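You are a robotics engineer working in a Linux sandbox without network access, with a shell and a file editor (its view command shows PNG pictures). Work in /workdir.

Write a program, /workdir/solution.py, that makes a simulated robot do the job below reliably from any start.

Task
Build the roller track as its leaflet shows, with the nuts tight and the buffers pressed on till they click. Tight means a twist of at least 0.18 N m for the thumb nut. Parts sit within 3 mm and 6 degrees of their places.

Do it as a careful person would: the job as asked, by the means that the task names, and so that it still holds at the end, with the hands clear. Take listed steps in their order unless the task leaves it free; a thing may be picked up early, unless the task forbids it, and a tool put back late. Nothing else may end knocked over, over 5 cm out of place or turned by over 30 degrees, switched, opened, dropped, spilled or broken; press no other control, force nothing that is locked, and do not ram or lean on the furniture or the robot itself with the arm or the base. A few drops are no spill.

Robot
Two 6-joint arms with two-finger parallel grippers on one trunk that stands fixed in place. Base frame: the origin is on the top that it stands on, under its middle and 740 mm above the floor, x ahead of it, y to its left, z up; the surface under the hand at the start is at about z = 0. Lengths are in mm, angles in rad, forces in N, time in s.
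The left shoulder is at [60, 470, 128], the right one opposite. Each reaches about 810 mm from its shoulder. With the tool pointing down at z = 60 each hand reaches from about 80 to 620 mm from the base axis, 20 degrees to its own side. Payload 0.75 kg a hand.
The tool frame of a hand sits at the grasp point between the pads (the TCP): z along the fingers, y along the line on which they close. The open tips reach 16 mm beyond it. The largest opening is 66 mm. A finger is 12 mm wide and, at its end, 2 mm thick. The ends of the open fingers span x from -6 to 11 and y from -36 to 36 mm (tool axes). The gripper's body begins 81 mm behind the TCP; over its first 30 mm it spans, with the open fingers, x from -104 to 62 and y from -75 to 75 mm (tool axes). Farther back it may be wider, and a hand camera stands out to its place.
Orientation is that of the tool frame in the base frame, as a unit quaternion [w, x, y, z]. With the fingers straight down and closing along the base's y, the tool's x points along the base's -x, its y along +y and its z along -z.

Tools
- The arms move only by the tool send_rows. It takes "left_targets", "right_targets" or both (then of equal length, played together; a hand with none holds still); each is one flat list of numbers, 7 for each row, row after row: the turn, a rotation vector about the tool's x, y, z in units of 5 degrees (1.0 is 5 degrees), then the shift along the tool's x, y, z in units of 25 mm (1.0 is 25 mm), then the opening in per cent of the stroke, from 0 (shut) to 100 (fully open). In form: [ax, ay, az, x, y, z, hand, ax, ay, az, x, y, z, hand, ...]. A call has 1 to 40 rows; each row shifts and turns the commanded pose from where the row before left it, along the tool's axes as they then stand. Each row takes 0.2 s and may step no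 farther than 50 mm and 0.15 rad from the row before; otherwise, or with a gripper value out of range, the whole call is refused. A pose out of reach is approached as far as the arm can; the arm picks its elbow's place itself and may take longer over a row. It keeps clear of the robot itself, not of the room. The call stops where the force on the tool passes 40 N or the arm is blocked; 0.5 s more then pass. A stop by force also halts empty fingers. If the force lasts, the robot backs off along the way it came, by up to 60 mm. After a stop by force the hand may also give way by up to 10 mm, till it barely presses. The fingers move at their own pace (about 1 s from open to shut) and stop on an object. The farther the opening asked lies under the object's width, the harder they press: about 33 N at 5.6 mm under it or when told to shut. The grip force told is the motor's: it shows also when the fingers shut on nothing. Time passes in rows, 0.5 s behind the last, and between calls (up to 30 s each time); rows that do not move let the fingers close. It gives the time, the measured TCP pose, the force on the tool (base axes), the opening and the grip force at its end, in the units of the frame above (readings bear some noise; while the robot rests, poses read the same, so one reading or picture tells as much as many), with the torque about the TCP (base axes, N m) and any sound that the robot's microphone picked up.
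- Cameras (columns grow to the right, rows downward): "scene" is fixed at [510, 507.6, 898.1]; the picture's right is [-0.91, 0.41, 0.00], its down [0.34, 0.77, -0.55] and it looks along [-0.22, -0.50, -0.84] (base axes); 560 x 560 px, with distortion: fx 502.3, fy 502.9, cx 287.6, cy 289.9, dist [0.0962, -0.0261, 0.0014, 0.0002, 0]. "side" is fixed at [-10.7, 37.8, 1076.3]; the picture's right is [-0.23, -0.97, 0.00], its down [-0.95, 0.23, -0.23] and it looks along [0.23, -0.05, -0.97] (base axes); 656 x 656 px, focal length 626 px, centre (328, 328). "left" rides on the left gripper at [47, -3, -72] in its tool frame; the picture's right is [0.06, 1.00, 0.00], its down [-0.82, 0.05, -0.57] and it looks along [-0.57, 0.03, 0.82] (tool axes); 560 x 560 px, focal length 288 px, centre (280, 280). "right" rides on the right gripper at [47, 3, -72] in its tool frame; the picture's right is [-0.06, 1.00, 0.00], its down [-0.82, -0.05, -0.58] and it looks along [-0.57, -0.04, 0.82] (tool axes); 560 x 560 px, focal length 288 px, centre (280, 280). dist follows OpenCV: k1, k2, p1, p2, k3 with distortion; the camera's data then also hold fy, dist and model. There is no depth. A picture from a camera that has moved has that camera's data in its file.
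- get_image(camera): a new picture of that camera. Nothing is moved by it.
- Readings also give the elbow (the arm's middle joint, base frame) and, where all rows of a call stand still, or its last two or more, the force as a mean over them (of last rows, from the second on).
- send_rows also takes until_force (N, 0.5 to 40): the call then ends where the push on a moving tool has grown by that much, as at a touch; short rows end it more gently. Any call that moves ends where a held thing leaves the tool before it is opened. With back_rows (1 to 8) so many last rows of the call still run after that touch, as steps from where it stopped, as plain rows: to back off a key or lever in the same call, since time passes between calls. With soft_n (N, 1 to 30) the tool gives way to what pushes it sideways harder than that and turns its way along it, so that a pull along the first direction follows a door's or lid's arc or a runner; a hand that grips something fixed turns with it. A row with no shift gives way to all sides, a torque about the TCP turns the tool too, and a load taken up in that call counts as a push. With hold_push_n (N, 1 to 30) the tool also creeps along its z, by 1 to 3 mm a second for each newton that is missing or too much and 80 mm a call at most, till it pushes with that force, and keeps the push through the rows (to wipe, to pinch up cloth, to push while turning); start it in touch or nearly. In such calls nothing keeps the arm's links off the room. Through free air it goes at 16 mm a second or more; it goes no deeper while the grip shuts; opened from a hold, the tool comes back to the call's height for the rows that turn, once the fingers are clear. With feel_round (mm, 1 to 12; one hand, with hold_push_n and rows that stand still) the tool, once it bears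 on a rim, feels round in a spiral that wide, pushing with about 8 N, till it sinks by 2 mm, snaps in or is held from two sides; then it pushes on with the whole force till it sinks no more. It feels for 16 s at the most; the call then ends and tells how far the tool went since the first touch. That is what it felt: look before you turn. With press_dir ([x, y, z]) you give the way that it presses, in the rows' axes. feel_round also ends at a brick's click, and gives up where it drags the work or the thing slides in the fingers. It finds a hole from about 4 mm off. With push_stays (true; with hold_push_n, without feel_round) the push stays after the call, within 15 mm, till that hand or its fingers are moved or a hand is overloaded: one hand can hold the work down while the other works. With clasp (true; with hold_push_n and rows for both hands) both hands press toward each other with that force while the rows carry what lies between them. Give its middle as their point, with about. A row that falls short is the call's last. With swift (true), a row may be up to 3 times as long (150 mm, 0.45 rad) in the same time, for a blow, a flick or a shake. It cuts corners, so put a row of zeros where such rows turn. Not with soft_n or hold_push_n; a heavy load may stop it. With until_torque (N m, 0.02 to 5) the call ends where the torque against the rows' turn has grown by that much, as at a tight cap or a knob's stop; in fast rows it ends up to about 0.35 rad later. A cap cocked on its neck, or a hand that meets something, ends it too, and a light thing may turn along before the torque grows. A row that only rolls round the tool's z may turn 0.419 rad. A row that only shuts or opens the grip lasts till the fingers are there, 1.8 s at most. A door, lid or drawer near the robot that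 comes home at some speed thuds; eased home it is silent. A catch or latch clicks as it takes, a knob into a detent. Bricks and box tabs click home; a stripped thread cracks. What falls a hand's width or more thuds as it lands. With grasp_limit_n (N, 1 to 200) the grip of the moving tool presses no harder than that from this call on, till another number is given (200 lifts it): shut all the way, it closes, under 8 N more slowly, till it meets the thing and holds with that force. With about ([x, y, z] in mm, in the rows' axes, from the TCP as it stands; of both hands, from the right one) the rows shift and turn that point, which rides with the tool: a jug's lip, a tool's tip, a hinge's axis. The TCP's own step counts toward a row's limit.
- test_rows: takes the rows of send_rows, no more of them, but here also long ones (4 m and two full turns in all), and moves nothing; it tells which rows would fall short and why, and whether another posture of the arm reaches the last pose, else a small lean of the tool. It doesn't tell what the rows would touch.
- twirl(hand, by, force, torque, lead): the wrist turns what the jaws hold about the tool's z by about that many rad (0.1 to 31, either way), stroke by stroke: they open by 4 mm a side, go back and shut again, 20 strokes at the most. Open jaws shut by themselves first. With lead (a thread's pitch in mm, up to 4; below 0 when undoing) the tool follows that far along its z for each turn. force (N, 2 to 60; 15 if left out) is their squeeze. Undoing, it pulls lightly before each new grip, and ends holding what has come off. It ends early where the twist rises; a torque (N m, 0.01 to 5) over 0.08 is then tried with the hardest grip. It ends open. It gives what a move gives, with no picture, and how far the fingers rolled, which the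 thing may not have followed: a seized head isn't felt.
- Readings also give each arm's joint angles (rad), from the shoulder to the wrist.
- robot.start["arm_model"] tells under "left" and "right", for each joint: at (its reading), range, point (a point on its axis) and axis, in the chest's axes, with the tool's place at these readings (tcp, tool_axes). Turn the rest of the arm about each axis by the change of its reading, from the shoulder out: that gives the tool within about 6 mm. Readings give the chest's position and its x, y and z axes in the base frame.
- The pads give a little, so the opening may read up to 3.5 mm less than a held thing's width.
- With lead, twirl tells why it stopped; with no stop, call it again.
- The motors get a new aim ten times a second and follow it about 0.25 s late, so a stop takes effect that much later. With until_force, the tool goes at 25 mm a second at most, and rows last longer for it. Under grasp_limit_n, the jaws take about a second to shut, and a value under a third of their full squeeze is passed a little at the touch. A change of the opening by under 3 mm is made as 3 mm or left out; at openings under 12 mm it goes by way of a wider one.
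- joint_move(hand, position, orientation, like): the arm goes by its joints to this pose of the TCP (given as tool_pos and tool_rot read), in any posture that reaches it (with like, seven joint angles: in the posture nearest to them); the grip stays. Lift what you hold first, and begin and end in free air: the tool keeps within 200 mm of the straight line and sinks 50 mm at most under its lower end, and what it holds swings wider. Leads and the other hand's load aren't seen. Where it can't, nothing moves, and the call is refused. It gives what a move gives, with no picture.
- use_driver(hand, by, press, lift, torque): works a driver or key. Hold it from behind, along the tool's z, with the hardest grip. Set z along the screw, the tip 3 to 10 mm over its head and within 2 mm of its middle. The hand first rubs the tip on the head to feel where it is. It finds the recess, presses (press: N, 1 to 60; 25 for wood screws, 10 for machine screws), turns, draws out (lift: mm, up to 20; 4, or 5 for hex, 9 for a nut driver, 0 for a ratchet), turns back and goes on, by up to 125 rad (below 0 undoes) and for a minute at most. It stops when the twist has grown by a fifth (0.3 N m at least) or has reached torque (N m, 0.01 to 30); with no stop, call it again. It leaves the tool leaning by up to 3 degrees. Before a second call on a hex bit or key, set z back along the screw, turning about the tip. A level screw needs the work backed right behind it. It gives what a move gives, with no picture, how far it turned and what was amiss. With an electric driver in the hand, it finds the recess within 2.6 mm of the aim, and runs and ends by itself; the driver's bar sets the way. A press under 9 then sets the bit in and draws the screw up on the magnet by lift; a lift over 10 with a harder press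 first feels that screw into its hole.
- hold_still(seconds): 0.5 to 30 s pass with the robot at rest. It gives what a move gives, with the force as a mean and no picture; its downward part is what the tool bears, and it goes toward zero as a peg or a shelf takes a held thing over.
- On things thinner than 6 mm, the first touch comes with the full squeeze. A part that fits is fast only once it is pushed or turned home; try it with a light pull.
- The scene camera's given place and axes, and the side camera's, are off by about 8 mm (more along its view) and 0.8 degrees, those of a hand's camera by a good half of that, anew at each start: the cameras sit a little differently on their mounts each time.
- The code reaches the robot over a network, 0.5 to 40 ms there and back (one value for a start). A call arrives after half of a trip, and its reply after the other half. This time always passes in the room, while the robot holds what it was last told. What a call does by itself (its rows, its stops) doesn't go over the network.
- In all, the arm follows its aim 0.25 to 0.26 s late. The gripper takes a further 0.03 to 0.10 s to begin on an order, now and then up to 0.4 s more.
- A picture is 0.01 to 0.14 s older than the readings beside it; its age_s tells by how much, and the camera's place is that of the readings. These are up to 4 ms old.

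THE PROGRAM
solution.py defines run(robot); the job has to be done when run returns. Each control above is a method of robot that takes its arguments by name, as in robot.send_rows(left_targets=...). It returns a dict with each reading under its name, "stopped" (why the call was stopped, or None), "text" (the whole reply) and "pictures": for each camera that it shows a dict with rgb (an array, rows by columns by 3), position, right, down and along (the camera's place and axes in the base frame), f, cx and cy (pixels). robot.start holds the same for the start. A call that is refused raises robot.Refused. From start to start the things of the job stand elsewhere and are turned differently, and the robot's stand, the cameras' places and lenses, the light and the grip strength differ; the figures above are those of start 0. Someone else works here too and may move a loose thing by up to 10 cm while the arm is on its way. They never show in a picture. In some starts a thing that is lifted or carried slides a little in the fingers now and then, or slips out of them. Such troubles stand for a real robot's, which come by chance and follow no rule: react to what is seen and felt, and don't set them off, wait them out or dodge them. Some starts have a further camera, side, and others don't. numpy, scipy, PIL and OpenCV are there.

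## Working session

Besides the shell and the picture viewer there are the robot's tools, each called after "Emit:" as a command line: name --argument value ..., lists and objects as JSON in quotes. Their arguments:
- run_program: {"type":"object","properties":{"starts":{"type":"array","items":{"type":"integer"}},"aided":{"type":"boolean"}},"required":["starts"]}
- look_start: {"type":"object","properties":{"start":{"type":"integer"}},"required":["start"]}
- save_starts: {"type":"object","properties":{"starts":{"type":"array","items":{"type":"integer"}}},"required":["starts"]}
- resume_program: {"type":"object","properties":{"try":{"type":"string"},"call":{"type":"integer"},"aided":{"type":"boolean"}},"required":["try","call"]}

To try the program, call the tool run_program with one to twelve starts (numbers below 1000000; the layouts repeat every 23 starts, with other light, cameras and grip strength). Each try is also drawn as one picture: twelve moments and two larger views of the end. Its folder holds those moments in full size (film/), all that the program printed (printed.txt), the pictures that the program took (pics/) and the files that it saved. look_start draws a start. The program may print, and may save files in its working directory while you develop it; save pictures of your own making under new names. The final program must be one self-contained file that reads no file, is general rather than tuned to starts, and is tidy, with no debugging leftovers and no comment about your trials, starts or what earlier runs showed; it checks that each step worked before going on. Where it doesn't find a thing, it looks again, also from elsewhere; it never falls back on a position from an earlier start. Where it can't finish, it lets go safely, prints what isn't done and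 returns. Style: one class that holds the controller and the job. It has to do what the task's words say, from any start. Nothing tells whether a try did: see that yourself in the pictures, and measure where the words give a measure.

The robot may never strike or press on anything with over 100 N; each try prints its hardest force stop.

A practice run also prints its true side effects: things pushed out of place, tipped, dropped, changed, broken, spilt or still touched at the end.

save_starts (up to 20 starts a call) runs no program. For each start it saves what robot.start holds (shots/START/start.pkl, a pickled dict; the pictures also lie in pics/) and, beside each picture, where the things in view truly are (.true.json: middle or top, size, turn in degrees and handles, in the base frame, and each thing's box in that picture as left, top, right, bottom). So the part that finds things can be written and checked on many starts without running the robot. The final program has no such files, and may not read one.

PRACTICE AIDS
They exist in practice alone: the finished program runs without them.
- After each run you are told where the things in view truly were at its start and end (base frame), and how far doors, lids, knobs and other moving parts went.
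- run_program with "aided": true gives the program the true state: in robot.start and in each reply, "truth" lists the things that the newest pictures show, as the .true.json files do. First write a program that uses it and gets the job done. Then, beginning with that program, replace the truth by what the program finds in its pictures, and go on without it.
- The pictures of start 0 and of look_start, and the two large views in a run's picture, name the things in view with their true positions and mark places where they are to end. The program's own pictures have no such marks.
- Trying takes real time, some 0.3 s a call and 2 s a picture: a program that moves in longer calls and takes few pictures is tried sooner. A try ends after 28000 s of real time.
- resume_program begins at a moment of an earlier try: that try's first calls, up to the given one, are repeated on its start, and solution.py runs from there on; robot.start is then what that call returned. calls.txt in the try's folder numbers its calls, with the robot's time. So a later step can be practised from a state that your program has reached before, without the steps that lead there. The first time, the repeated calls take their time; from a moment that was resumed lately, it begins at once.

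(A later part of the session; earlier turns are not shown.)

```bash
cd /workdir/dev; cat src/6_planning.py
```

```text
    # ---- planning

    def spot_pose(self, spot):
        return spot.pose if spot.seat is None else self.frame @ spot.seat

    def stance(self, hand, part, pose, grip):
        """The best tool pose for holding a part by a grip at a pose, with its cost; None if there is none."""
        kind, options, best, graze = part.kind, [], None, 2 * (part.play == NARROW)
        plumb = part.name == "thumb nut" and pose[2, 3] > 70
        cants = RAIL_CANTS if part.name == "rail" and part.hand is None and pose[2, 3] < 20 else (0,)
        for same, cant in itertools.product(kind.alike, cants):
            tool = pose @ turn(X * cant * DEG) @ same @ inv(grip)
            lean = np.arccos(max(-tool[2, 2], -1) * 0.999999)
            if lean < (5 if plumb else 62) * DEG and self.room(hand, tool) > 0.02:
                room = min(self.room(hand, each) for each in (tool, shift(Z * kind.lift) @ tool, tool @ STANDOFF))
                if room > 0.02:
                    failed = sum(offset(tool, other.tool) < 12 for other in self.failures if other.hand == hand)
                    joints = self.posture(hand, tool)
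                    rolled, folded = plumb * max(SIDE[hand] * joints[5] + 0.5, 0), max(joints[2] - 2.5, 0)
                    options.append(((lean / 0.6) ** 2 + 0.08 / room + 1.5 * failed + 0.4 * rolled + 8 * folded
                                    + abs(cant) / 12, tool))
        clearance = options and self.gauge(hand, breadth(part, grip) + part.play, without=(part,), berth=-np.inf)
        for cost, tool in sorted(options, key=FIRST):
            if best and cost > best.cost - 0.2:
                break
            spare = clearance(self.posture(hand, tool)) + graze
            if spare > 0.5:
                spare = min(spare, *(clearance(self.posture(hand, each)) + graze - extra for each, extra in (
                    (tool @ shift(Z * -15), 0), (tool @ STANDOFF, 3), (shift(Z * kind.lift) @ tool, 2))))
            if spare > 0.5 and (best is None or cost + 2 / spare < best.cost):
                best = Record(hand=hand, grip=grip, tool=tool, cost=cost + 2 / spare)
        return best

    def choices(self, part):
        """All grips on a part, each under its hand, its number and its cost."""
        return {(hand, number, cost): grip for hand in SIDE for number, (grip, cost) in enumerate(grips(part.name))}

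    def stances(self, part, pose, choices):
        """For those of the choices of hand and grip that serve at a pose, the stance."""
        found = {key: self.stance(key[0], part, pose, grip) for key, grip in choices.items()}
        return {key: stance for key, stance in found.items() if stance}

    def best_stance(self, part, pose):
        found = self.stances(part, pose, self.choices(part))
        if not found:
            raise RuntimeError(f"the {part.name} can't be reached")
        return min(found.values(), key=lambda stance: stance.cost)

    def free_spots(self, part, count=8):
        """Roomy places on the table, those that both arms reach first."""
        points = grid(range(90, 460, 15), range(-330, 200, 15), [15])
        free = np.min([distance(shape, apply(inv(pose), points)) for shape, pose in self.things(part)], 0)
        reach = cdist(points, list(SHOULDER.values())).max(1)
        merit, spots = np.minimum(free, 70) - 0.5 * (reach - 560).clip(0), []
        for point in points[free > 30][np.argsort(-merit[free > 30])]:
            if len(spots) < count and all(norm(point - other) > 50 for other in spots):
                spots.append(point)
        return [point * (1, 1, 0) for point in spots]

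    def stopovers(self, part, takers):
        """Places where a part can change hands or grips: a free slot, a spot on the table, or in the air."""
        if "roller" in part.name:
            taken = [self.place(other)[:3, 3] for other in self.parts]
            return [Record(seat=slot, air=False) for slot in SLOTS
                    if norm(taken - (self.frame @ slot)[:3, 3], axis=1).min() > 25]
        if part.name in HOLDERS:
            return [Record(seat=None, pose=shift(x, y, 190) @ ACROSS, air=True)
                    for x, y in ((300, 0), (360, 0), (300, -80))]
        lying, height = part.kind.rests[0][:2]
        poses = [shift(point + Z * height) @ turn(Z * (self.heading(hand, point) + 180) * DEG) @ lying
                 for point in self.free_spots(part) for hand in takers]
        if part.hand:
            poses += [part.pose] + [shift(Z * 6) @ pose for pose in poses]
        return [Record(seat=None, pose=pose, air=False) for pose in poses
                if pose[2, 3] < 30 and self.fits_there(part.kind, pose)]

    def turnovers(self, part):
        """Places where a part that has fallen over gets halfway up: a flag in the air, a nut on its side, and a rail
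        on an edge, from where it tips onto its face."""
        if part.name == "flag":
            return [Record(seat=None, pose=shift(x, 0, 190) @ turn(X * tilt * DEG), air=True)
                    for x, tilt in grid((300, 360), (45, -45))]
        halfway = {"thumb nut": [(90, 13), (102, 14.5)], "rail": [(36, 13.7), (40, 14)]}.get(part.name, [])
        poses = (shift(point + Z * height) @ spin @ turn(X * tilt * DEG)
                 for tilt, height in halfway for point in self.free_spots(part, 16) for spin in spins(Z, 12))
        return (Record(seat=None, pose=pose, air=False) for pose in poses if self.fits_there(part.kind, pose, part, 8))

    def relays(self, part, spot, starts, ends):
        """The plans that bring a part to a stopover by one of some stances, and on from there by one of others."""
        there = self.stances(part, self.spot_pose(spot), {key: each.grip for key, each in {**starts, **ends}.items()})
        for first, second in itertools.product(starts.keys() & there.keys(), ends.keys() & there.keys()):
            giver, taker = there[first], there[second]
            if not spot.air or giver.hand != taker.hand and 3 < apart(*(
                    self.body(one.hand, self.posture(one.hand, one.tool), breadth(part, one.grip) + part.play)
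                    for one in (giver, taker))):
                yield Record(stance=starts[first], spot=spot, giver=giver, taker=taker, cost=STOPOVER + sum(
                    each.cost for each in (starts[first], giver, taker, ends[second])) + first[2] + second[2])

    def plans(self, part, seat):
        """How to take a part (stance), where to bring it next (spot) and, in the air, who takes it there (taker)."""
        choices = self.choices(part)
        if part.hand:
            starts = {(part.hand, -1, 0): Record(hand=part.hand, grip=part.grip, cost=0)}
            choices[part.hand, -1, 0] = part.grip
        else:
            starts = self.stances(part, self.place(part), choices)
        ends = starts and self.stances(part, self.frame @ seat, choices)
        plans = [Record(stance=starts[key], spot=Record(seat=seat, air=False),
                        cost=starts[key].cost + end.cost + key[2]) for key, end in ends.items() if key in starts]
        if ends:
            least = min(start.cost for start in starts.values()) + min(end.cost for end in ends.values()) + STOPOVER
            for spot in self.stopovers(part, {end.hand for end in ends.values()}):
                if not any(plan.cost < least + (plan.spot.seat is not seat) * 2.5 for plan in plans):
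                    plans += self.relays(part, spot, starts, ends)
            from_top = {key: Record(grip=grip, cost=0) for key, grip in choices.items() if grip[2, 2] < -0.6}
            for spot in itertools.takewhile(lambda _: not plans, () if plans else self.turnovers(part)):
                plans += self.relays(part, spot, starts, from_top)
        return plans

    def plan(self, part, seat):
        """The cheapest plan, if need be with little room for the fingers; None if there is none."""
        for play in (part.kind.play, NARROW):
            part.play = play
            plans = self.plans(part, seat)
            if plans:
                return min(plans, key=lambda plan: plan.cost)
        return None

    def makeshift(self, part):
        """Any stance at all for a part that has fallen where none of the usual grips serves."""
        kind, random, found = part.kind, np.random.default_rng(part.mishaps), []
        for _ in range(9000 // (len(kind.alike) + 10)):
            askew = random.normal(size=3) * random.choice([0, 4]) / kind.shape.high.max()
            lying = turn(askew) @ random.choice([np.eye(4), ACROSS, ON_SIDE])
            point, depth = apply(lying, random.choice(kind.balls)[:3]) * (1, 0, 1), random.uniform(8, 14)
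            grip = shift(4, 0, depth) @ turn(Y * random.uniform(0, 2 * np.pi)) @ shift(-point) @ lying
            if norm(point) < 65 and breadth(part, grip) < 50 and fits_hand(kind, grip):
                cost = depth / 4 + norm(point) / 25 + 10 * norm(askew)
                stances = (self.stance(hand, part, self.place(part), grip) for hand in SIDE)
                found += [(stance.cost + cost, stance) for stance in stances if stance]
        if not found:
            part.lost = True
            raise RuntimeError(f"the fingers can't get at the {part.name}")
        return min(found, key=FIRST)[1]
```

```bash
cd /workdir/dev; cat src/2_shapes.py
```

```text
# -------------------------------------------------------------------------------------------------------- shapes

def solid(lines=(), rings=(), boxes=(), drums=(), fillet=None):
    """A shape: edges to look for in pictures, and the boxes and drums that it fills.

    A line is (from, to, points), a ring (axis, middle, radius, points), a box two opposite corners and a drum
    (axis, middle, radius, half length, points on each line of its outline). An axis is 0, 1 or 2.
    A fillet (height and radius of its middle line, own radius, points) rounds the top of a drum about z.
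    """
    points, ways = [np.zeros((0, 3))], [np.zeros((0, 3))]
    for start, end, count in lines:
        way = np.subtract(end, start)
        points.append(start + np.outer(np.arange(1, count + 1) / (count + 1), way))
        ways.append(np.tile(way / norm(way), (count, 1)))
    for axis, middle, radius, count in rings:
        angles, plane = np.arange(count) * 2 * np.pi / count, np.delete(np.eye(3), axis, 0)
        points.append(middle + radius * np.c_[np.cos(angles), np.sin(angles)] @ plane)
        ways.append(np.c_[-np.sin(angles), np.cos(angles)] @ plane)
    boxes = np.sort(np.reshape(boxes, (-1, 2, 3)).astype(float), 1)
    corners = [*boxes.reshape(-1, 3), np.zeros(3)]
    for axis, middle, radius, half, _ in drums:
        size = np.where(np.arange(3) == axis, half, radius)
        corners += [middle - size, middle + size]
    return Record(points=np.vstack(points), ways=np.vstack(ways), boxes=boxes, drums=drums, fillet=fillet,
                  low=np.min(corners, 0), high=np.max(corners, 0))


def joined(pieces):
    """One shape made of posed shapes that are turned by right angles only."""
    drums = [(int(abs(pose[:3, axis]).argmax()), apply(pose, middle), *rest)
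             for shape, pose in pieces for axis, middle, *rest in shape.drums]
    whole = solid(boxes=np.vstack([apply(pose, shape.boxes) for shape, pose in pieces]), drums=drums)
    whole.points = np.vstack([apply(pose, shape.points) for shape, pose in pieces])
    whole.ways = np.vstack([shape.ways @ pose[:3, :3].T for shape, pose in pieces])
    return whole


def grown(shape, by):
    return solid(boxes=shape.boxes + [[-by], [by]],
                 drums=[(axis, middle, radius + by, half + by, 0) for axis, middle, radius, half, _ in shape.drums])


def box_lines(low, high, counts):
    """The twelve edges of a box, with so many points on those along x, y and z."""
    lines = []
    for corner in itertools.product(*zip(low, high)):
        lines += [(corner, np.where(np.arange(3) == axis, high, corner), counts[axis])
                  for axis in range(3) if corner[axis] == low[axis]]
    return lines


def distance(shape, points, far=90.):
    """How far points (in the shape's axes) lie outside it; values above far are lower bounds."""
    def outside(excess):
        return norm(np.maximum(excess, 0), axis=-1) + np.minimum(excess.max(-1), 0)

    out = outside(np.maximum(shape.low - points, points - shape.high))
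    near = out < far
    if near.any():
        points = points[near]
        gaps = [outside(np.maximum(shape.boxes[:, :1] - points, points - shape.boxes[:, 1:]))]
        for axis, middle, radius, half, _ in shape.drums:
            local = points - middle
            gaps.append(outside(np.c_[norm(np.delete(local, axis, 1), axis=1) - radius, abs(local[:, axis]) - half]))
        out[near] = np.vstack(gaps).min(0)
    return out


def hidden(shape, points, eye, grow):
    """Which points the shape, grown by so much, hides from the eye."""
    rays = eye - points
    rays[abs(rays) < 1e-9] = 1e-9
    first = (shape.boxes[:, 0] - grow - points[:, None]) / rays[:, None]
    last = (shape.boxes[:, 1] + grow - points[:, None]) / rays[:, None]
    out = (np.minimum(first, last).max(2).clip(0) < np.maximum(first, last).min(2).clip(None, 1)).any(1)
    for axis, middle, radius, half, _ in shape.drums:
        local = points - middle
        across, way = np.delete(local, axis, 1), np.delete(rays, axis, 1)
        length = (way ** 2).sum(1)
        nearest = -(across * way).sum(1) / length
        chord = np.sqrt((nearest ** 2 - ((across ** 2).sum(1) - (radius + grow) ** 2) / length).clip(0))
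        ends = np.sort([(end * (half + grow) - local[:, axis]) / rays[:, axis] for end in (-1, 1)], 0)
        out |= np.maximum(ends[0], nearest - chord).clip(0) < np.minimum(ends[1], nearest + chord).clip(None, 1)
    return out


# The frame's axes: x toward the buffer end, the flag's socket at +y, z up from the table.
FRAME_TOP = 49.8
NOTCHES = 86.6 - 46.04 * np.arange(6)
BRAKE_NOTCHES = (0, 3)
STUDS = [(x, y) for y in (78, -78) for x in (63.57, -120.56)]
PINS = [(131.63, 32), (131.63, -32)]
PLATE_SLOT = 154.69
SOCKET = ((117.5, 72.4, FRAME_TOP), (137.85, 85.8, 71.6))


def frame_shape():
    end, top = 168.5, FRAME_TOP
    lines, rings, boxes, drums = box_lines(*SOCKET, (4, 4, 4)), [], [SOCKET], []
    cuts = [(x, 5.7, 4.37, 39.2) for x in NOTCHES[::-1]] + [(PLATE_SLOT, 4.7, 3.24, 16.5)]
    for side in (1, -1):
        inner, joint, outer = side * 65, side * 76, side * 87
        lines += [((-end, y, z), (end, y, z), count) for y, z, count in ((outer, top, 60), (outer, 0, 12))]
        for x in (end, -end):
            lines += [((x, outer, top), (x, inner, top), 8)] + [((x, y, 0), (x, y, top), 5) for y in (inner, outer)]
        boxes.append(((-end, joint, 0), (end, outer, top)))
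        x = -end
        for middle, mouth, half, floor in cuts:
            lines += [((x, inner, top), (middle - mouth, inner, top), 8),
                      ((middle - half, inner, floor), (middle + half, inner, floor), 2)]
            for wall in (-1, 1):
                lines += [((middle + wall * mouth, inner, top), (middle + wall * mouth, joint, top), 3),
                          ((middle + wall * half, inner, floor), (middle + wall * half, inner, top - 3), 2)]
            boxes += [((x, inner, 0), (middle - mouth, joint, top)),
                      ((middle - mouth, inner, 0), (middle + mouth, joint, floor))]
            x = middle + mouth
        lines.append(((x, inner, top), (end, inner, top), 2))
        boxes.append(((x, inner, 0), (end, joint, top)))
    for places, foot, tip, radius in ((STUDS, top, 76, 2.97), (PINS, 31.4, 47.9, 2.85)):
        drums += [(2, (x, y, (foot + tip - 1.5) / 2), 3.92, (tip - 1.5 - foot) / 2, 6) for x, y in places]
        rings += [(2, (x, y, tip), radius, 10) for x, y in places]
    for near, far, height in ((148.5, 114.9, 31.4), (16.3, -23.3, 19.5), (-123.8, -163.4, 19.5)):
        boxes.append(((near, -65, 0), (far, 65, height)))
        lines += [((x, -65, height), (x, 65, height), 25) for x in (near, far)]
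        lines += [((near, y, height), (far, y, height), 8) for y in (-65, 65)]
    return solid(lines, rings, boxes, drums)


def roller_shape():
    rings = [(0, side * x * X, radius, count) for side in (1, -1)
             for x, radius, count in ((59.4, 13.8, 24), (62.9, 12.3, 16))]
    return solid(rings=rings, drums=[(0, 0 * X, 14, 59.4, 20), (0, 0 * X, 12.3, 62.9, 0), (0, 0 * X, 4, 74.5, 0)])


def rail_shape():
    box = (-136, -11, -9), (136, 11, 9)
    holes = [(2, (x, 0, z), 4.5, 12) for x in (-92.07, 92.07) for z in (9, -9)]
    return solid(box_lines(*box, (30, 6, 3)), holes, [box])


def plate_shape():
    lines = [((-71, y, z), (71, y, z), 20) for y in (-3, 3) for z in (-39, 39)]
    lines += [((x, y, -35), (x, y, 35), 12) for y in (-3, 3) for x in (-75, 75)]
    return solid(lines, boxes=[((-75, -3, -35), (75, 3, 35)), ((-71, -3, -39), (71, 3, 39))],
                 drums=[(1, (x, 0, z), 4, 3, 4) for x in (-71, 71) for z in (-35, 35)])


def flag_shape():
    head, stem = ((-23, -2.5, 16), (23, 2.5, 60)), ((-6, -2.5, -60), (6, 2.5, 16))
    return solid(box_lines(*head, (10, 1, 8)) + box_lines(*stem, (2, 0, 12)), boxes=[head, stem])


def nut_shape():
    rings = [(2, z * Z, radius, count) for z, radius, count in (
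        (9, 13.07, 24), (9, 4.25, 20), (-3, 13.07, 16), (-9, 8, 14), (-9, 4.25, 14))]
    return solid(rings=rings, drums=[(2, 3 * Z, 13.07, 6, 3), (2, -5.5 * Z, 8, 3.5, 2)])


def buffer_shape():
    return solid(rings=[(2, -19.9 * Z, 10.7, 32)], drums=[(2, -1.7 * Z, 10.7, 18.2, 10), (2, 0 * Z, 7.3, 19.9, 0)],
                 fillet=(16.5, 7.3, 3.4, 40))


def grid(*ranges):
    return np.array(list(itertools.product(*ranges)), float)


def spins(axis, count):
    return [turn(axis * 2 * np.pi * k / count) for k in range(count)]


def roller_kind(colour, count):
    return Record(
        shape=roller_shape(), colour=colour, count=count, width=28, play=9, lift=26, depth=11, loose=0, leeway=2.5,
        skin=grid(range(-50, 51, 10), [0], [0]),
        balls=np.r_[grid(range(-50, 51, 10), [0], [0], [14]), grid((-70, 70), [0], [0], [4])],
        alike=[flip @ spin for flip in spins(Z, 2) for spin in spins(X, 48)],
        holds=[(0, 0, 4, 7, 0)], tilts=(0, 12, 24),
        rests=[(np.eye(4), 22, (120, 28), (22,))], falls=[(np.eye(4), 14, (120, 28), (14,))])


# For each kind of part, in axes at its middle:
#   width, play  what the fingers close on, and how much wider they open to go round it
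#   lift, depth  how far above its place it is free to travel, and how far it goes into its place
#   loose        how far above its place it rests till it is pressed or screwed on
#   leeway       how far from its place it may seem in a picture when it is there
#   skin, balls  points that show its colour, and balls that cover it
#   alike        turns that leave it looking the same
#   holds, tilts which point (x, z) may be held at which point (x, z) of the tool at what cost, and at what angles
#   rests        how it may lie: turn, height, size of its outline from above, heights at which it fills that outline
KINDS = {
    "steel roller": roller_kind("grey", 4),
    "brake roller": roller_kind("orange", 2),
    "buffer": Record(
        shape=buffer_shape(), colour="black", count=2, width=22, play=10, lift=30, depth=16.5, loose=5, leeway=2.5,
        skin=grid([-4, 4], [-4, 4], [-14, 0, 14]), balls=grid([0], [0], (-9, 0, 9), [12]),
        alike=spins(Z, 24), holds=[(0, 7, 4, 10, 0), (0, 7, 4, 12.5, 1.2), (0, 0, 4, 13, 1.5), (0, -7, 4, 12.5, 2)],
        tilts=(0, 15, 30, 38, 45, 52, 60, 75, 90, 105, 120),
        rests=[(turn(Y * 90 * DEG), 11, (40, 22), (11,))], falls=[(np.eye(4), 20, (22, 22), (4, 36))]),
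    "stop plate": Record(
        shape=plate_shape(), colour="red", count=1, width=6, play=16, lift=48, depth=33.5, loose=0, leeway=2.5,
        skin=grid(range(-66, 67, 12), [0], (-10, 10, 30)), balls=grid(range(-70, 71, 14), [0], range(-35, 36, 14), [4]),
        alike=spins(Z, 2), holds=[(0, 26, 4, 8, 0), (-30, 28, 4, 8, 0.6), (30, 28, 4, 8, 0.6)], tilts=(0, 15, 30, 42),
        rests=[(np.eye(4), 45, (150, 6), heights) for heights in ((30, 80), (25, 83), (78, 83))], falls=[]),
    "rail": Record(
        shape=rail_shape(), colour="yellow", count=2, width=22, play=11, lift=40, depth=26.2, loose=0, leeway=5,
        skin=grid(range(-130, 131, 20), (-6, 6), [8]), balls=grid(range(-126, 127, 14), [0], [2], [11]),
        alike=spins(Z, 2), holds=[(0, 3, 4, 8, 0), (0, 4, 4, 10, 0.5)], tilts=(0, 10, 20, 30, 40),
        rests=[(np.eye(4), 9, (272, 22), (2, 17))], falls=[(turn(X * 90 * DEG), 11, (272, 18), (2, 21))]),
    "thumb nut": Record(
        shape=nut_shape(), colour="yellow", count=4, width=26.5, play=11, lift=24, depth=8.7, loose=6.8, leeway=3,
        skin=grid((-7, 7), (-7, 7), (3, 8)), balls=grid([0], [0], [4], [13]),
        alike=spins(Z, 24), holds=[(0, 3.5, 1.5, 8, 0)], tilts=(0, 12, 24, 36, 43, 50, 58),
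        rests=[(np.eye(4), 9, (26, 26), (6, 17))],
        falls=[(spin @ turn(Y * tilt * DEG), height, (26, width), (12,)) for tilt, height, width, ways in (
            (90, 13, 20, 12), (50, 11, 24, 12), (180, 9, 26, 1)) for spin in spins(Z, ways)]),
    "flag": Record(
        shape=flag_shape(), colour="blue", count=1, width=5, play=16, lift=36, depth=21.8, loose=0, leeway=2.5,
        skin=np.r_[grid(range(-18, 19, 6), [0], [59]), grid([0], [0], (-10, 5))],
        balls=np.r_[grid((-18, 0, 18), [0], (21, 38, 55), [6]), grid([0], [0], range(-54, 15, 10), [6])],
        alike=spins(Z, 2), holds=[(0, 40, 4, 8, 0), (0, 2, 4, 8, 0.3)], tilts=(0, 15, 30, 45, 55),
        rests=[(np.eye(4), 66, (46, 5), heights) for heights in ((86, 122), (118, 125))], falls=[]),
}
FRAME = frame_shape()
FRAME_BALLS = grid(range(-160, 161, 10), (-76, 76), (12, 26, 40), [13])
ROLLER_SIDES = solid(drums=[(*drum[:4], drum[4] // 2) for drum in roller_shape().drums])
ACROSS = turn(Z * 90 * DEG)
SLOTS = [shift(x, 0, 43.2) @ ACROSS for x in NOTCHES]
STEPS = {"steel roller": [slot for number, slot in enumerate(SLOTS) if number not in BRAKE_NOTCHES],
         "brake roller": [SLOTS[number] for number in BRAKE_NOTCHES],
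         "buffer": [shift(*pin, 51.4) for pin in PINS],
         "stop plate": [shift(PLATE_SLOT, 0, 55.5) @ ACROSS],
         "rail": [shift(-28.5, y, 58.8) for y in (78, -78)],
         "thumb nut": [shift(*stud, 76.8) for stud in STUDS],
         "flag": [shift(127.7, 79.1, 109.8)]}
LEAFLET = solid(box_lines((0, -215, 0), (1, 215, 305), (0, 40, 30)), boxes=[((0, -215, 0), (4, 215, 305))])
LEAFLET_LEAN = turn(Y * 28.6 * DEG)
TRAY = solid(boxes=[((-81, -135, 0), (81, 135, 6)), ((65, -135, 0), (81, 135, 26)), ((-65, -135, 0), (-81, 135, 26))])
HOLDERS = {"stop plate": solid(boxes=[((-50, -28, -45), (50, 28, -23)), ((-90, -28, -45), (90, 28, -39))]),
           "flag": solid(boxes=[((-13, -9.5, -66), (13, 9.5, -40)), ((-20, -28, -66), (20, 28, -60))])}
ROBOT = solid(boxes=[((-z / 3.1, -14, z - 20), (40 - z / 3.1, 14, z + 20)) for z in range(110, 620, 40)],
              drums=[(2, (0, y, half), radius, half, 0) for y, radius, half in (
                  (0, 48, 23), (0, 35, 48), (470, 111, 6), (470, 70, 60), (-470, 111, 6), (-470, 70, 60))])

STANDOFF = shift(0, 0, -60)      # from a grip back to where the hand looks at the part
NUDGES = [(0, 0), (0, 0), (1.3, 0), (-1.3, 0), (0, 1.3), (0, -1.3)]
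LOOKOUTS = np.array([(440, 70), (420, 290), (240, 270), (120, -60), (130, -230), (290, -250), (450, -80), (480, -260),
                     (620, -400), (460, -430), (400, -530), (290, -430)], float)
RUNNING_GRIP, HARD_GRIP = 12, 200      # N; the first lets the fingers slip before a thread can come to harm
TIGHT = 0.28                     # N m at the wrist: the 0.18 that are asked for, the joint's friction and a margin
NUT_HOLD = shift(0, 0, 11.5) @ DOWN     # a nut's pose in the tool's axes while it is turned
RAIL_CANTS = (0, 8, -8, 15, -15)       # degrees by which the fingers may roll a rail that lies close to something
END_OVER, ON_SIDE = turn(Y * np.pi), turn(X * np.pi / 2)
FALLEN_GRIPS = {"rail": [(shift(4, 0, 12) @ DOWN @ turn(X * way * DEG), 0) for way in (90, -90)],
                "thumb nut": [(shift(PAD) @ DOWN @ turn(Y * tilt * DEG) @ shift(Z * 2.5), 1)
                              for tilt in (130, 142, -130, -142)],
                "flag": [(shift(4, 0, depth) @ DOWN @ turn(Y * tilt * DEG) @ turn(Z * way * DEG) @ ON_SIDE,
                          depth / 3 + abs(tilt) / 10)
                         for depth, tilt, way in grid((10, 14.5), (0, 20, -20), (90, -90))]}
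NARROW = 5                       # the play of the fingers where there is no room for the usual
STOPOVER = 3.                    # what changing hands or grips costs in a plan


def new_part(name, pose):
    """A part lies at a pose, or in a seat of the frame, or is in a hand with a grip, or is lost."""
    return Record(name=name, kind=KINDS[name], pose=pose, seat=None, hand=None, grip=None, lost=False, done=False,
                  holder=(HOLDERS[name], pose) if name in HOLDERS else None, play=KINDS[name].play,
                  mishaps=0, evidence=0., doubt=0.)


def carried(pose, balls):
    return np.c_[apply(pose, balls[:, :3]), balls[:, 3]]


def fits_hand(kind, grip):
    """Whether a part that is held so keeps clear of the gripper's body."""
    return apart(gripper_balls(0)[gripper_balls(0)[:, 2] < -70], carried(grip, kind.balls)) > 0


@functools.lru_cache(None)
def grips(name):
    """The ways to hold a kind of part: its pose in the tool's axes, and a cost."""
    kind = KINDS[name]
    tilts = sorted({way * tilt for tilt in kind.tilts for way in (1, -1)})
    found = [(shift(pad_x, 0, pad_z) @ DOWN @ turn(Y * tilt * DEG) @ shift(-x, 0, -z), cost)
             for (x, z, pad_x, pad_z, cost), tilt in itertools.product(kind.holds, tilts)]
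    return [(grip, cost) for grip, cost in found if fits_hand(kind, grip)] + FALLEN_GRIPS.get(name, [])


def breadth(part, grip):
    """How wide a part is between the fingers."""
    if abs(grip[1, 1]) > 0.7:
        return part.kind.width
    points = grid((0, 4, 8), np.arange(0.1, 33, 0.3), (4, 8, 12, 15))
    return 2 * points[distance(part.kind.shape, apply(inv(grip), points)) < 0.15, 1].max(initial=0)


def walls(right, ahead):
    return solid(boxes=[((-500, right - 200, 0), (1000, right, 900)), ((ahead, -900, 0), (ahead + 200, 900, 900))])
```

```bash
cd /workdir/dev; cat src/5_finding.py
```

```text
    # ---- calibration

    def look(self, hand, masked=True):
        arm = self.arms[hand]
        picture = self.robot.get_image(camera=hand)["pictures"][hand]
        view = make_view(picture, arm.camera, self.reading[hand + "_grip_width"] if masked else None, arm.wood)
        view.hand, view.joints = hand, self.joints(hand)
        view.pose = self.tool(hand) @ arm.camera
        return view

    def find_mount(self, hand):
        """Find the camera's place on the hand from the fingers' edges at two openings."""
        arm = self.arms[hand]
        pose, doubt = inv(arm.mount), arm.mount_doubt
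        for gap in (STROKE, 30):
            self.send(hand, [], gap, rest=1)
            view, outline = self.look(hand, masked=False), finger_outline(self.reading[hand + "_grip_width"])
            fit = locate(view, outline, pose, doubt, tries=3000)
            fit = refine(view, outline, pose, doubt, fit.pose, rounds=((2, 0.6), (2, 0.5)))
            if fit.score > 0.7:
                pose, doubt = fit.pose, inv(inv(doubt) + 2 * fit.information)
        arm.mount, arm.mount_doubt = inv(pose), doubt + np.diag([0.1, 0.05, 0.15, 5e-4, 5e-4, 5e-4]) ** 2
        self.adopt(self.errors)
        self.send(hand, [], STROKE, rest=1)

    def expect(self, view, frame):
        """The frame's pose in a view by the present errors, and how it changes with each of them."""
        def predict(errors):
            offsets, camera, stand = self.model(view.hand, errors)
            return (inv(stand @ forward(view.hand, view.joints + offsets) @ camera)
                    @ frame @ twist([*errors[36:38], 0, 0, 0, errors[38]]))

        pose = predict(self.errors)
        return pose, np.transpose([untwist(inv(pose) @ predict(self.errors + 1e-4 * one)) / 1e-4 for one in np.eye(39)])

    def adjust(self, views, frame):
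        """Fit both arms' errors and the frame's place to all views of it. Gives their covariance."""
        prior = np.diag(([0.02, 0.015, 0.015, 0.06, 0.025, 0.06] + [1] * 6 + [1.5] * 3 + [0.007] * 3) * 2
                        + [25, 25, 0.1]) ** 2
        prior[6:12, 6:12], prior[24:30, 24:30] = self.arms["left"].mount_doubt, self.arms["right"].mount_doubt
        for settled in (False, False, True):
            information, pull = inv(prior), -inv(prior) @ self.errors
            for view in views:
                pose, effect = self.expect(view, frame)
                miss = untwist(inv(pose) @ view.fit.pose)
                weight = inv(inv(view.fit.information + 1e-6 * np.eye(6)) + spread([0.15] * 3 + [6e-4] * 3, inv(pose)))
                weight /= max(1, settled * miss @ weight @ miss / 15)
                information += effect.T @ weight @ effect
                pull += effect.T @ weight @ miss
            self.adopt(self.errors + np.linalg.solve(information, pull))
        self.frame = frame @ twist([*self.errors[36:38], 0, 0, 0, self.errors[38]])
        return inv(information)

    def vantage(self, hand, point, yaw, pitch, roll, away):
        """A pose from which the camera sees a point, as near to the asked one as the arm reaches safely."""
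        clearance = self.gauge(hand, STROKE, berth=35)
        home = (np.array([250, -300 * SIDE[hand], 0]) - point) * (1, 1, 0)
        changes = grid(range(0, 300, 15), range(0, 40, 8), range(0, 80, 20), range(-150, 151, 50))
        for back, less, rise, swing in changes[np.argsort(abs(changes) @ (1, 3, 1.5, 2), kind="stable")]:
            pose = turn(Z * (yaw + swing) * DEG) @ turn(Y * (pitch - less) * DEG) @ turn(X * roll * DEG) @ DOWN
            pose = shift(point + home / norm(home) * back + Z * rise) @ pose @ shift(0.42 * away, 0, -0.9 * away)
            if self.room(hand, pose) > 0.02 and clearance(self.posture(hand, pose)) > 10:
                return pose
        raise RuntimeError(f"the {hand} arm can't get a view")

    def heading(self, hand, point):
        return np.arctan2(*(point - SHOULDER[hand])[1::-1]) / DEG

    def spot_frame(self, view, error):
        """Search a whole view for the frame; error is how far off the camera's pose may be, in mm."""
        fits = []
        for guess in frame_guesses(view):
            pose = inv(view.pose) @ guess
            doubt = (spread([8, 8, 0.1, 1e-3, 1e-3, 0.04], np.eye(4))
                     + spread([error] * 3 + [error / 170] * 3, inv(pose)))
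            fits.append(locate(view, FRAME, pose, doubt, tries=3000))
        fits = [fit for fit in fits if fit.score > 0.72 and fit.count > 150]
        return max(fits, key=lambda fit: fit.score, default=None)

    def find_frame(self, hands, error):
        for hand, point, yaw in itertools.product(hands, ((230, -40), (200, 60), (260, -140)), (0, 40)):
            self.park(OTHER[hand])
            self.travel(hand, self.vantage(hand, np.r_[point, 40], yaw * SIDE[hand], 25, 0, 210), STROKE)
            view = self.look(hand)
            fit = self.spot_frame(view, error)
            if fit:
                return upright(view.pose @ fit.pose)
        raise RuntimeError("the frame can't be found")

    def calibrate(self):
        """Learn each arm's true geometry from eight views of the frame. Gives the views, or None if they disagree."""
        frame = self.find_frame(("right", "left"), 5)
        views, self.errors[36:] = [], 0
        doubt = self.adjust(views, frame)
        for hand in ("right", "left"):
            self.park(OTHER[hand])
            side, middle = SIDE[hand], self.frame[:3, 3] + 40 * Z
            out = self.heading(hand, middle) * side
            for yaw, pitch, roll, away, beyond in (
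                    (0, 30, 0, 200, -30), (-20, 5, 15, 130, -40), (10, 20, 25, 130, 40), (out - 60, 20, 10, 150, -70),
                    (out, 25, 0, 190, 0), (out, 0, 0, 130, -20), (out + 50, 10, -15, 140, -50),
                    (out + 50, 20, 25, 130, 30)):
                self.travel(hand, self.vantage(hand, middle + Y * beyond * side, yaw * side, pitch, roll * side, away))
                self.send(hand, [], rest=1)
                view = self.look(hand)
                pose, effect = self.expect(view, frame)
                fit = locate(view, FRAME, pose, 1.5 * effect @ doubt @ effect.T + np.diag([0.3] * 3 + [1e-3] * 3) ** 2,
                             tries=3000)
                view.fit = refine(view, FRAME, fit.pose, 100 * np.eye(6), fit.pose, rounds=((3, 1), (2, 0.6)))
                if view.fit.score > 0.72:
                    views.append(view)
                    doubt = self.adjust(views, frame)
            if sum(view.hand == hand for view in views) < 6:
                return None
        for view in views:
            view.pose = self.tool(view.hand, view.joints) @ self.arms[view.hand].camera
        for hand, arm in self.arms.items():
            arm.wood = np.median([view.wood for view in views if view.hand == hand], 0)
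        return views

    # ---- finding the parts

    def assembly(self):
        """The frame with what is fitted to it, as one shape. A roller's ends tell nothing, as it slides lengthwise."""
        return joined([(FRAME, np.eye(4))] + [(ROLLER_SIDES if "roller" in part.name else part.kind.shape, part.seat)
                                              for part in self.parts if part.done])

    def blockers(self, view, without=None, loose=False):
        """Shapes that may hide something in a view, posed in the camera's axes: all, or all but the assembly."""
        things = [(grown(part.kind.shape, 2.5 if part.hand else 0), self.place(part)) for part in self.parts
                  if part is not without and not part.lost and not (loose and part.done)]
        if not loose:
            things += [(FRAME, self.frame)] + [part.holder for part in self.parts if part.holder]
        return [(shape, inv(view.pose) @ pose) for shape, pose in things]

    def fit_frame(self, view, pose, moved):
        """Fit the assembly near a pose from which it may have moved by about so many mm."""
        guess = inv(view.pose) @ pose
        doubt = (spread([moved, moved, 0.1, 2e-4, 2e-4, moved / 150], np.eye(4))
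                 + spread([0.6] * 3 + [0.003] * 3, inv(guess)))
        return locate(view, self.assembly(), guess, doubt, self.blockers(view, loose=True), tries=int(450 * moved))

    def fit_part(self, view, name, pose, sigmas, without=None, doubt=0.):
        """Fit a part near a pose that is known to these deviations along and about the base's axes, and a doubt."""
        kind, others = KINDS[name], self.blockers(view, without)
        if name in HOLDERS and not (without and without.holder) and pose[2, 3] < kind.rests[0][1] + 3:
            others.append((HOLDERS[name], inv(view.pose) @ pose))
        fit = (relocate if without else locate)(view, kind.shape, inv(view.pose) @ pose,
                                                spread(sigmas, inv(facing(pose))) + doubt, others)
        share = 0.3 if without and fit.score > 0.72 else 0.7
        fit.likely = (fit.count >= 24 and (fit.ends > 0.45 or kind.shape.high[0] < 50)
                      and colour_share(view, kind, fit.pose, others) > share)
        fit.margin = fit.score - (0.55 if without and name in HOLDERS else 0.62)    # inner edges of these hardly show
        fit.good = fit.likely and fit.margin > 0
        fit.evidence = hole_evidence(view, fit.pose, others) if name == "buffer" else 0.
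        fit.range, fit.pose = norm(fit.pose[:3, 3]), view.pose @ fit.pose
        return fit

    def weigh(self, part, fits):
        """Add up what fits tell about a buffer's two ends, and turn it round if they speak for that."""
        part.evidence += sum(fit.evidence * (fit.pose[:3, 2] @ part.pose[:3, 2]) for fit in fits)
        if part.evidence < 0:
            part.evidence = -part.evidence
            self.put(part, part.pose @ END_OVER)

    def fits_there(self, kind, pose, without=None, margin=-5):
        """Whether a part could be at a pose without running into what is known."""
        balls, own = apply(pose, kind.balls[:, :3]), without and HOLDERS.get(without.name)
        return all((distance(shape, apply(inv(at), balls)) - kind.balls[:, 3]).min() > margin
                   for shape, at in self.things(without) if shape is not TRAY and shape is not own)

    def sightings(self, view, name, rests, without=None):
        """All good fits in a view of a kind of part that lies in one of these ways, and isn't something else."""
        kind, fits = KINDS[name], []
        for lying, height, size, heights in rests:
            for spot in blobs(from_above(view, kind.colour, heights)[0], size):
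                pose = shift(Z * height) @ spot @ lying
                if self.on_table(pose[:3, 3]) and self.fits_there(kind, pose, without):
                    swing = np.clip(3 / size[0], 0.02, 0.12) if size[0] > size[1] else 1e-3
                    fits.append(self.fit_part(view, name, pose, [3, 3, 0.6, 0.004, 0.004, swing], without))
        return [fit for fit in fits if fit.good]

    def rummage(self, view, part):
        """Plain fits in a view of a part that has fallen on something and may lie in any way."""
        kind, others = part.kind, self.blockers(view, part)
        known = [carried(self.place(other), other.kind.balls) for other in self.parts if not other.lost]
        known += [carried(self.frame, FRAME_BALLS)] * (kind.colour in ("grey", "black"))
        poses = (pose for pose in tumbled_guesses(view, kind, np.vstack(known)) if self.on_table(pose[:3, 3]))
        fits = [Record(pose=inv(view.pose) @ pose) for pose in itertools.islice(poses, 60)]
        doubt = np.diag([4, 4, 4, *np.minimum(8 / norm(kind.shape.high * (1 - np.eye(3)), axis=1), 0.3)]) ** 2
        for keep in (16, 8, 6):
            depths = [np.r_[inv(fit.pose)[:3, 3] / 25, 0, 0, 0] for fit in fits]
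            fits = sorted((locate(view, kind.shape, fit.pose, doubt + np.outer(depth, depth), others)
                           for fit, depth in zip(fits, depths)),
                          key=lambda fit: -worth(fit) * colour_share(view, kind, fit.pose, others) ** 0.5)[:keep]
        fits = [self.fit_part(view, part.name, view.pose @ fit.pose, [3, 3, 5, 0.1, 0.1, 0.1], part) for fit in fits]
        return [fit for fit in fits if fit.good and fit.score > 0.66 and self.fits_there(kind, fit.pose, part)]

    def on_table(self, point):
        shape, pose = self.fixtures["leaflet"]
        local = apply(inv(pose), point)
        return point[0] > -40 and point[1] < 420 and not (local[0] > -5 and abs(local[1]) < 215 and shape is LEAFLET)

    def find_leaflet(self, views):
        """Fit the leaflet's board, starting from where its white foot meets the table."""
        fits = []
        for view in views:
            white = from_above(view, "white", (0,))[0] & (MAP[..., 0] > 470) & (MAP[..., 0] < 620)
            white = cv2.morphologyEx(white.astype(np.uint8), cv2.MORPH_OPEN, np.ones((9, 2), np.uint8)) > 0
            white &= abs(MAP[..., 1] + 90) < 300
            rows = np.flatnonzero(white.any(1))
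            if len(rows) > 60:
                foot = MAP[rows, white[rows].argmax(1)]
                for y in (foot[:, 1].min() + 215, foot[:, 1].max() - 215):
                    pose = shift(np.percentile(foot[:, 0], 30), y, 0) @ LEAFLET_LEAN
                    fit = locate(view, LEAFLET, inv(view.pose) @ pose,
                                 spread([5, 10, 0.5, 0.003, 0.01, 0.04], inv(facing(pose))), self.blockers(view),
                                 tries=1500)
                    fits.append((fit.score * min(fit.count, 80) * (fit.score > 0.6), view.pose @ fit.pose))
        merit, pose = max(fits, key=FIRST, default=(0, None))
        if merit > 25:
            self.fixtures["leaflet"] = LEAFLET, pose

    def find_walls(self, views):
        """The walls to the right and ahead stand where the table's wood is last seen."""
        wood, covered = np.sum([from_above(view, "wood", (0,)) for view in views], 0)
        right = MAP[:, 0, 1][wood[:, 150:].sum(1) > 0.4 * covered[:, 150:].sum(1) + 20].min(initial=-585)
        ahead = MAP[0, :, 0][wood[:220].sum(0) > 0.4 * covered[:220].sum(0) + 10].max(initial=690)
        self.fixtures["walls"] = walls(right, ahead), np.eye(4)

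    def glance(self, point, yaw=0, pitch=18, away=215):
        """A view from well above of the table round a point, by the hand that is nearer or is carrying something."""
        point = np.r_[point[:2], 0]
        hand = min(SIDE, key=lambda hand: (self.arms[hand].load is None, norm(point - SHOULDER[hand])))
        self.park(OTHER[hand])
        self.travel(hand, self.vantage(hand, point, self.heading(hand, point) + yaw, pitch, 0, away),
                    None if self.arms[hand].load else STROKE)
        return self.look(hand)

    def glances(self, wishes):
        """Glance after glance, leaving out those that the arm can't get to."""
        for wish in wishes:
            with contextlib.suppress(*self.mishaps):
                yield self.glance(*wish)

    def take_stock(self, views):
        """List the parts that these views show. Tells whether they are all there."""
        self.parts = []
        self.fixtures.pop("tray", None)
        unseen = self.fixtures.pop("unseen")
        for name in sorted(KINDS, key=lambda name: -KINDS[name].rests[0][2][0]):
            fits = [fit for view in views for fit in self.sightings(view, name, KINDS[name].rests)]
            for _ in range(KINDS[name].count):
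                if fits:
                    groups = [[fit for fit in fits if norm(fit.pose[:, 3] - one.pose[:, 3]) < 14] for one in fits]
                    group = max(groups, key=lambda group: sum(fit.score - 0.5 for fit in group))
                    best = max(group, key=lambda fit: worth(fit) / fit.range ** 0.2)
                    part = new_part(name, best.pose)
                    self.weigh(part, group)
                    self.parts.append(part)
                    fits = [fit for fit in fits if distance(KINDS[name].shape,
                                                            apply(inv(best.pose), fit.pose[None, :3, 3]))[0] > 4]
        racked = [part.pose for part in self.parts if "roller" in part.name and part.pose[2, 3] > 18]
        if racked:
            self.fixtures["tray"] = TRAY, shift(*np.mean(racked, 0)[:2, 3], 0) @ facing(upright(racked[0]))
        self.fixtures["unseen"] = unseen
        return len(self.parts) == sum(kind.count for kind in KINDS.values())

    def survey(self, views):
        """Look over the table till all parts are found, from other sides where some are missing."""
        for yaw in (0, 60, -60):
            views += self.glances((point, yaw) for point in LOOKOUTS)
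            self.find_leaflet(views)
            self.find_walls(views)
            if self.take_stock(views):
                break
        del self.fixtures["unseen"]

    def identify(self, view, part):
        """How a lost part lies, if a view shows it. A closer look from the side decides between the guesses."""
        likely = self.sightings(view, part.name, part.kind.rests + part.kind.falls, part)
        likely.append(self.fit_part(view, part.name, self.place(part), [2, 2, 2, 0.03, 0.03, 0.03], part))
        likely = sorted((fit for fit in likely if fit.good), key=worth)[-8:]
        guesses = [(worth(fit) + 0.15, fit) for fit in likely] + [(worth(fit), fit) for fit in self.rummage(view, part)]
        found = guesses[:len(likely)]
        for closer in self.glances((fit.pose[:, 3], 0, -8, 160) for _, fit in sorted(guesses, key=FIRST)[-1:]):
            for merit, fit in guesses:
                again = self.fit_part(closer, part.name, fit.pose, [1, 1, 0.5] + [0.004] * 3, part, 3 * fit.doubt)
                moved = norm((again.pose - fit.pose)[:, 3])
                found += [(merit + worth(again) - 0.03 * moved, again)] * bool(again.good and moved < 20)
        return max(found, key=FIRST, default=(0, None))[1]

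    def search(self, part):
        """Look for a part that isn't where it was: first there, then all over the table."""
        last = self.place(part)[:2, 3]
        points = sorted(LOOKOUTS, key=lambda point: norm(point - last))
        for view in self.glances([(last, 0), (last, 50), *((point, yaw) for yaw in (0, -50) for point in points)]):
            best = self.identify(view, part)
            if best:
                part.lost, part.evidence, part.doubt = False, 0., 3 * best.doubt
                pose = shift(Z * -apply(best.pose, part.kind.shape.points)[:, 2].min(initial=0)) @ best.pose
                if part.name in ("rail", "stop plate") and pose[2, 2] < 0:      # these are the same either way up
                    pose = pose @ END_OVER
                self.put(part, pose)
                self.weigh(part, [best])
                if part.holder and abs(pose[2, 3] - part.holder[1][2, 3]) < 4 and pose[2, 2] > 0.98:
                    part.holder = part.holder[0], pose
                return
        raise LookupError(f"the {part.name} can't be found")

    def find_hole(self, part):
        """Look at a buffer from several sides, till it is plain which end has the hole."""
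        point = part.pose[:3, 3]
        ahead = point - min(SHOULDER.values(), key=lambda shoulder: norm(point - shoulder))
        along = (np.arctan2(*part.pose[1::-1, 2]) - np.arctan2(*ahead[1::-1])) / DEG
        yaws = sorted((along + np.array([0, 180, 30, 210, -30, 150]) + 180) % 360 - 180, key=abs)
        for view in self.glances((point, yaw, -8, 150) for yaw in yaws[::2] + yaws[1::2] if part.evidence < 0.7):
            if in_sight(view, apply(inv(view.pose) @ part.pose, part.kind.skin), self.blockers(view, part)).all():
                self.sense_part(view, part)

    def search_frame(self):
        """Look for the frame from above, all round where it was."""
        for view in self.glances((self.frame[:2, 3], yaw) for yaw in (0, 50, -50)):
            steps = sorted(grid(*[range(-100, 101, 25)] * 2, [0]), key=norm)
            guesses, fits = [upright(self.frame) @ shift(step) for step in steps], []
            for guess in (guesses[0], *frame_guesses(view), *guesses[1:]):
                fit = self.fit_frame(view, guess, 11)
                fits.append((fit.score * (fit.count > 100), view.pose @ fit.pose))
                if fits[-1][0] > 0.74:
                    break
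            score, pose = max(fits, key=FIRST)
            if score > 0.64:
                self.frame, self.frame_lost = pose, False
                return
        if self.frame_lost:
            raise LookupError("the frame can't be found")
```

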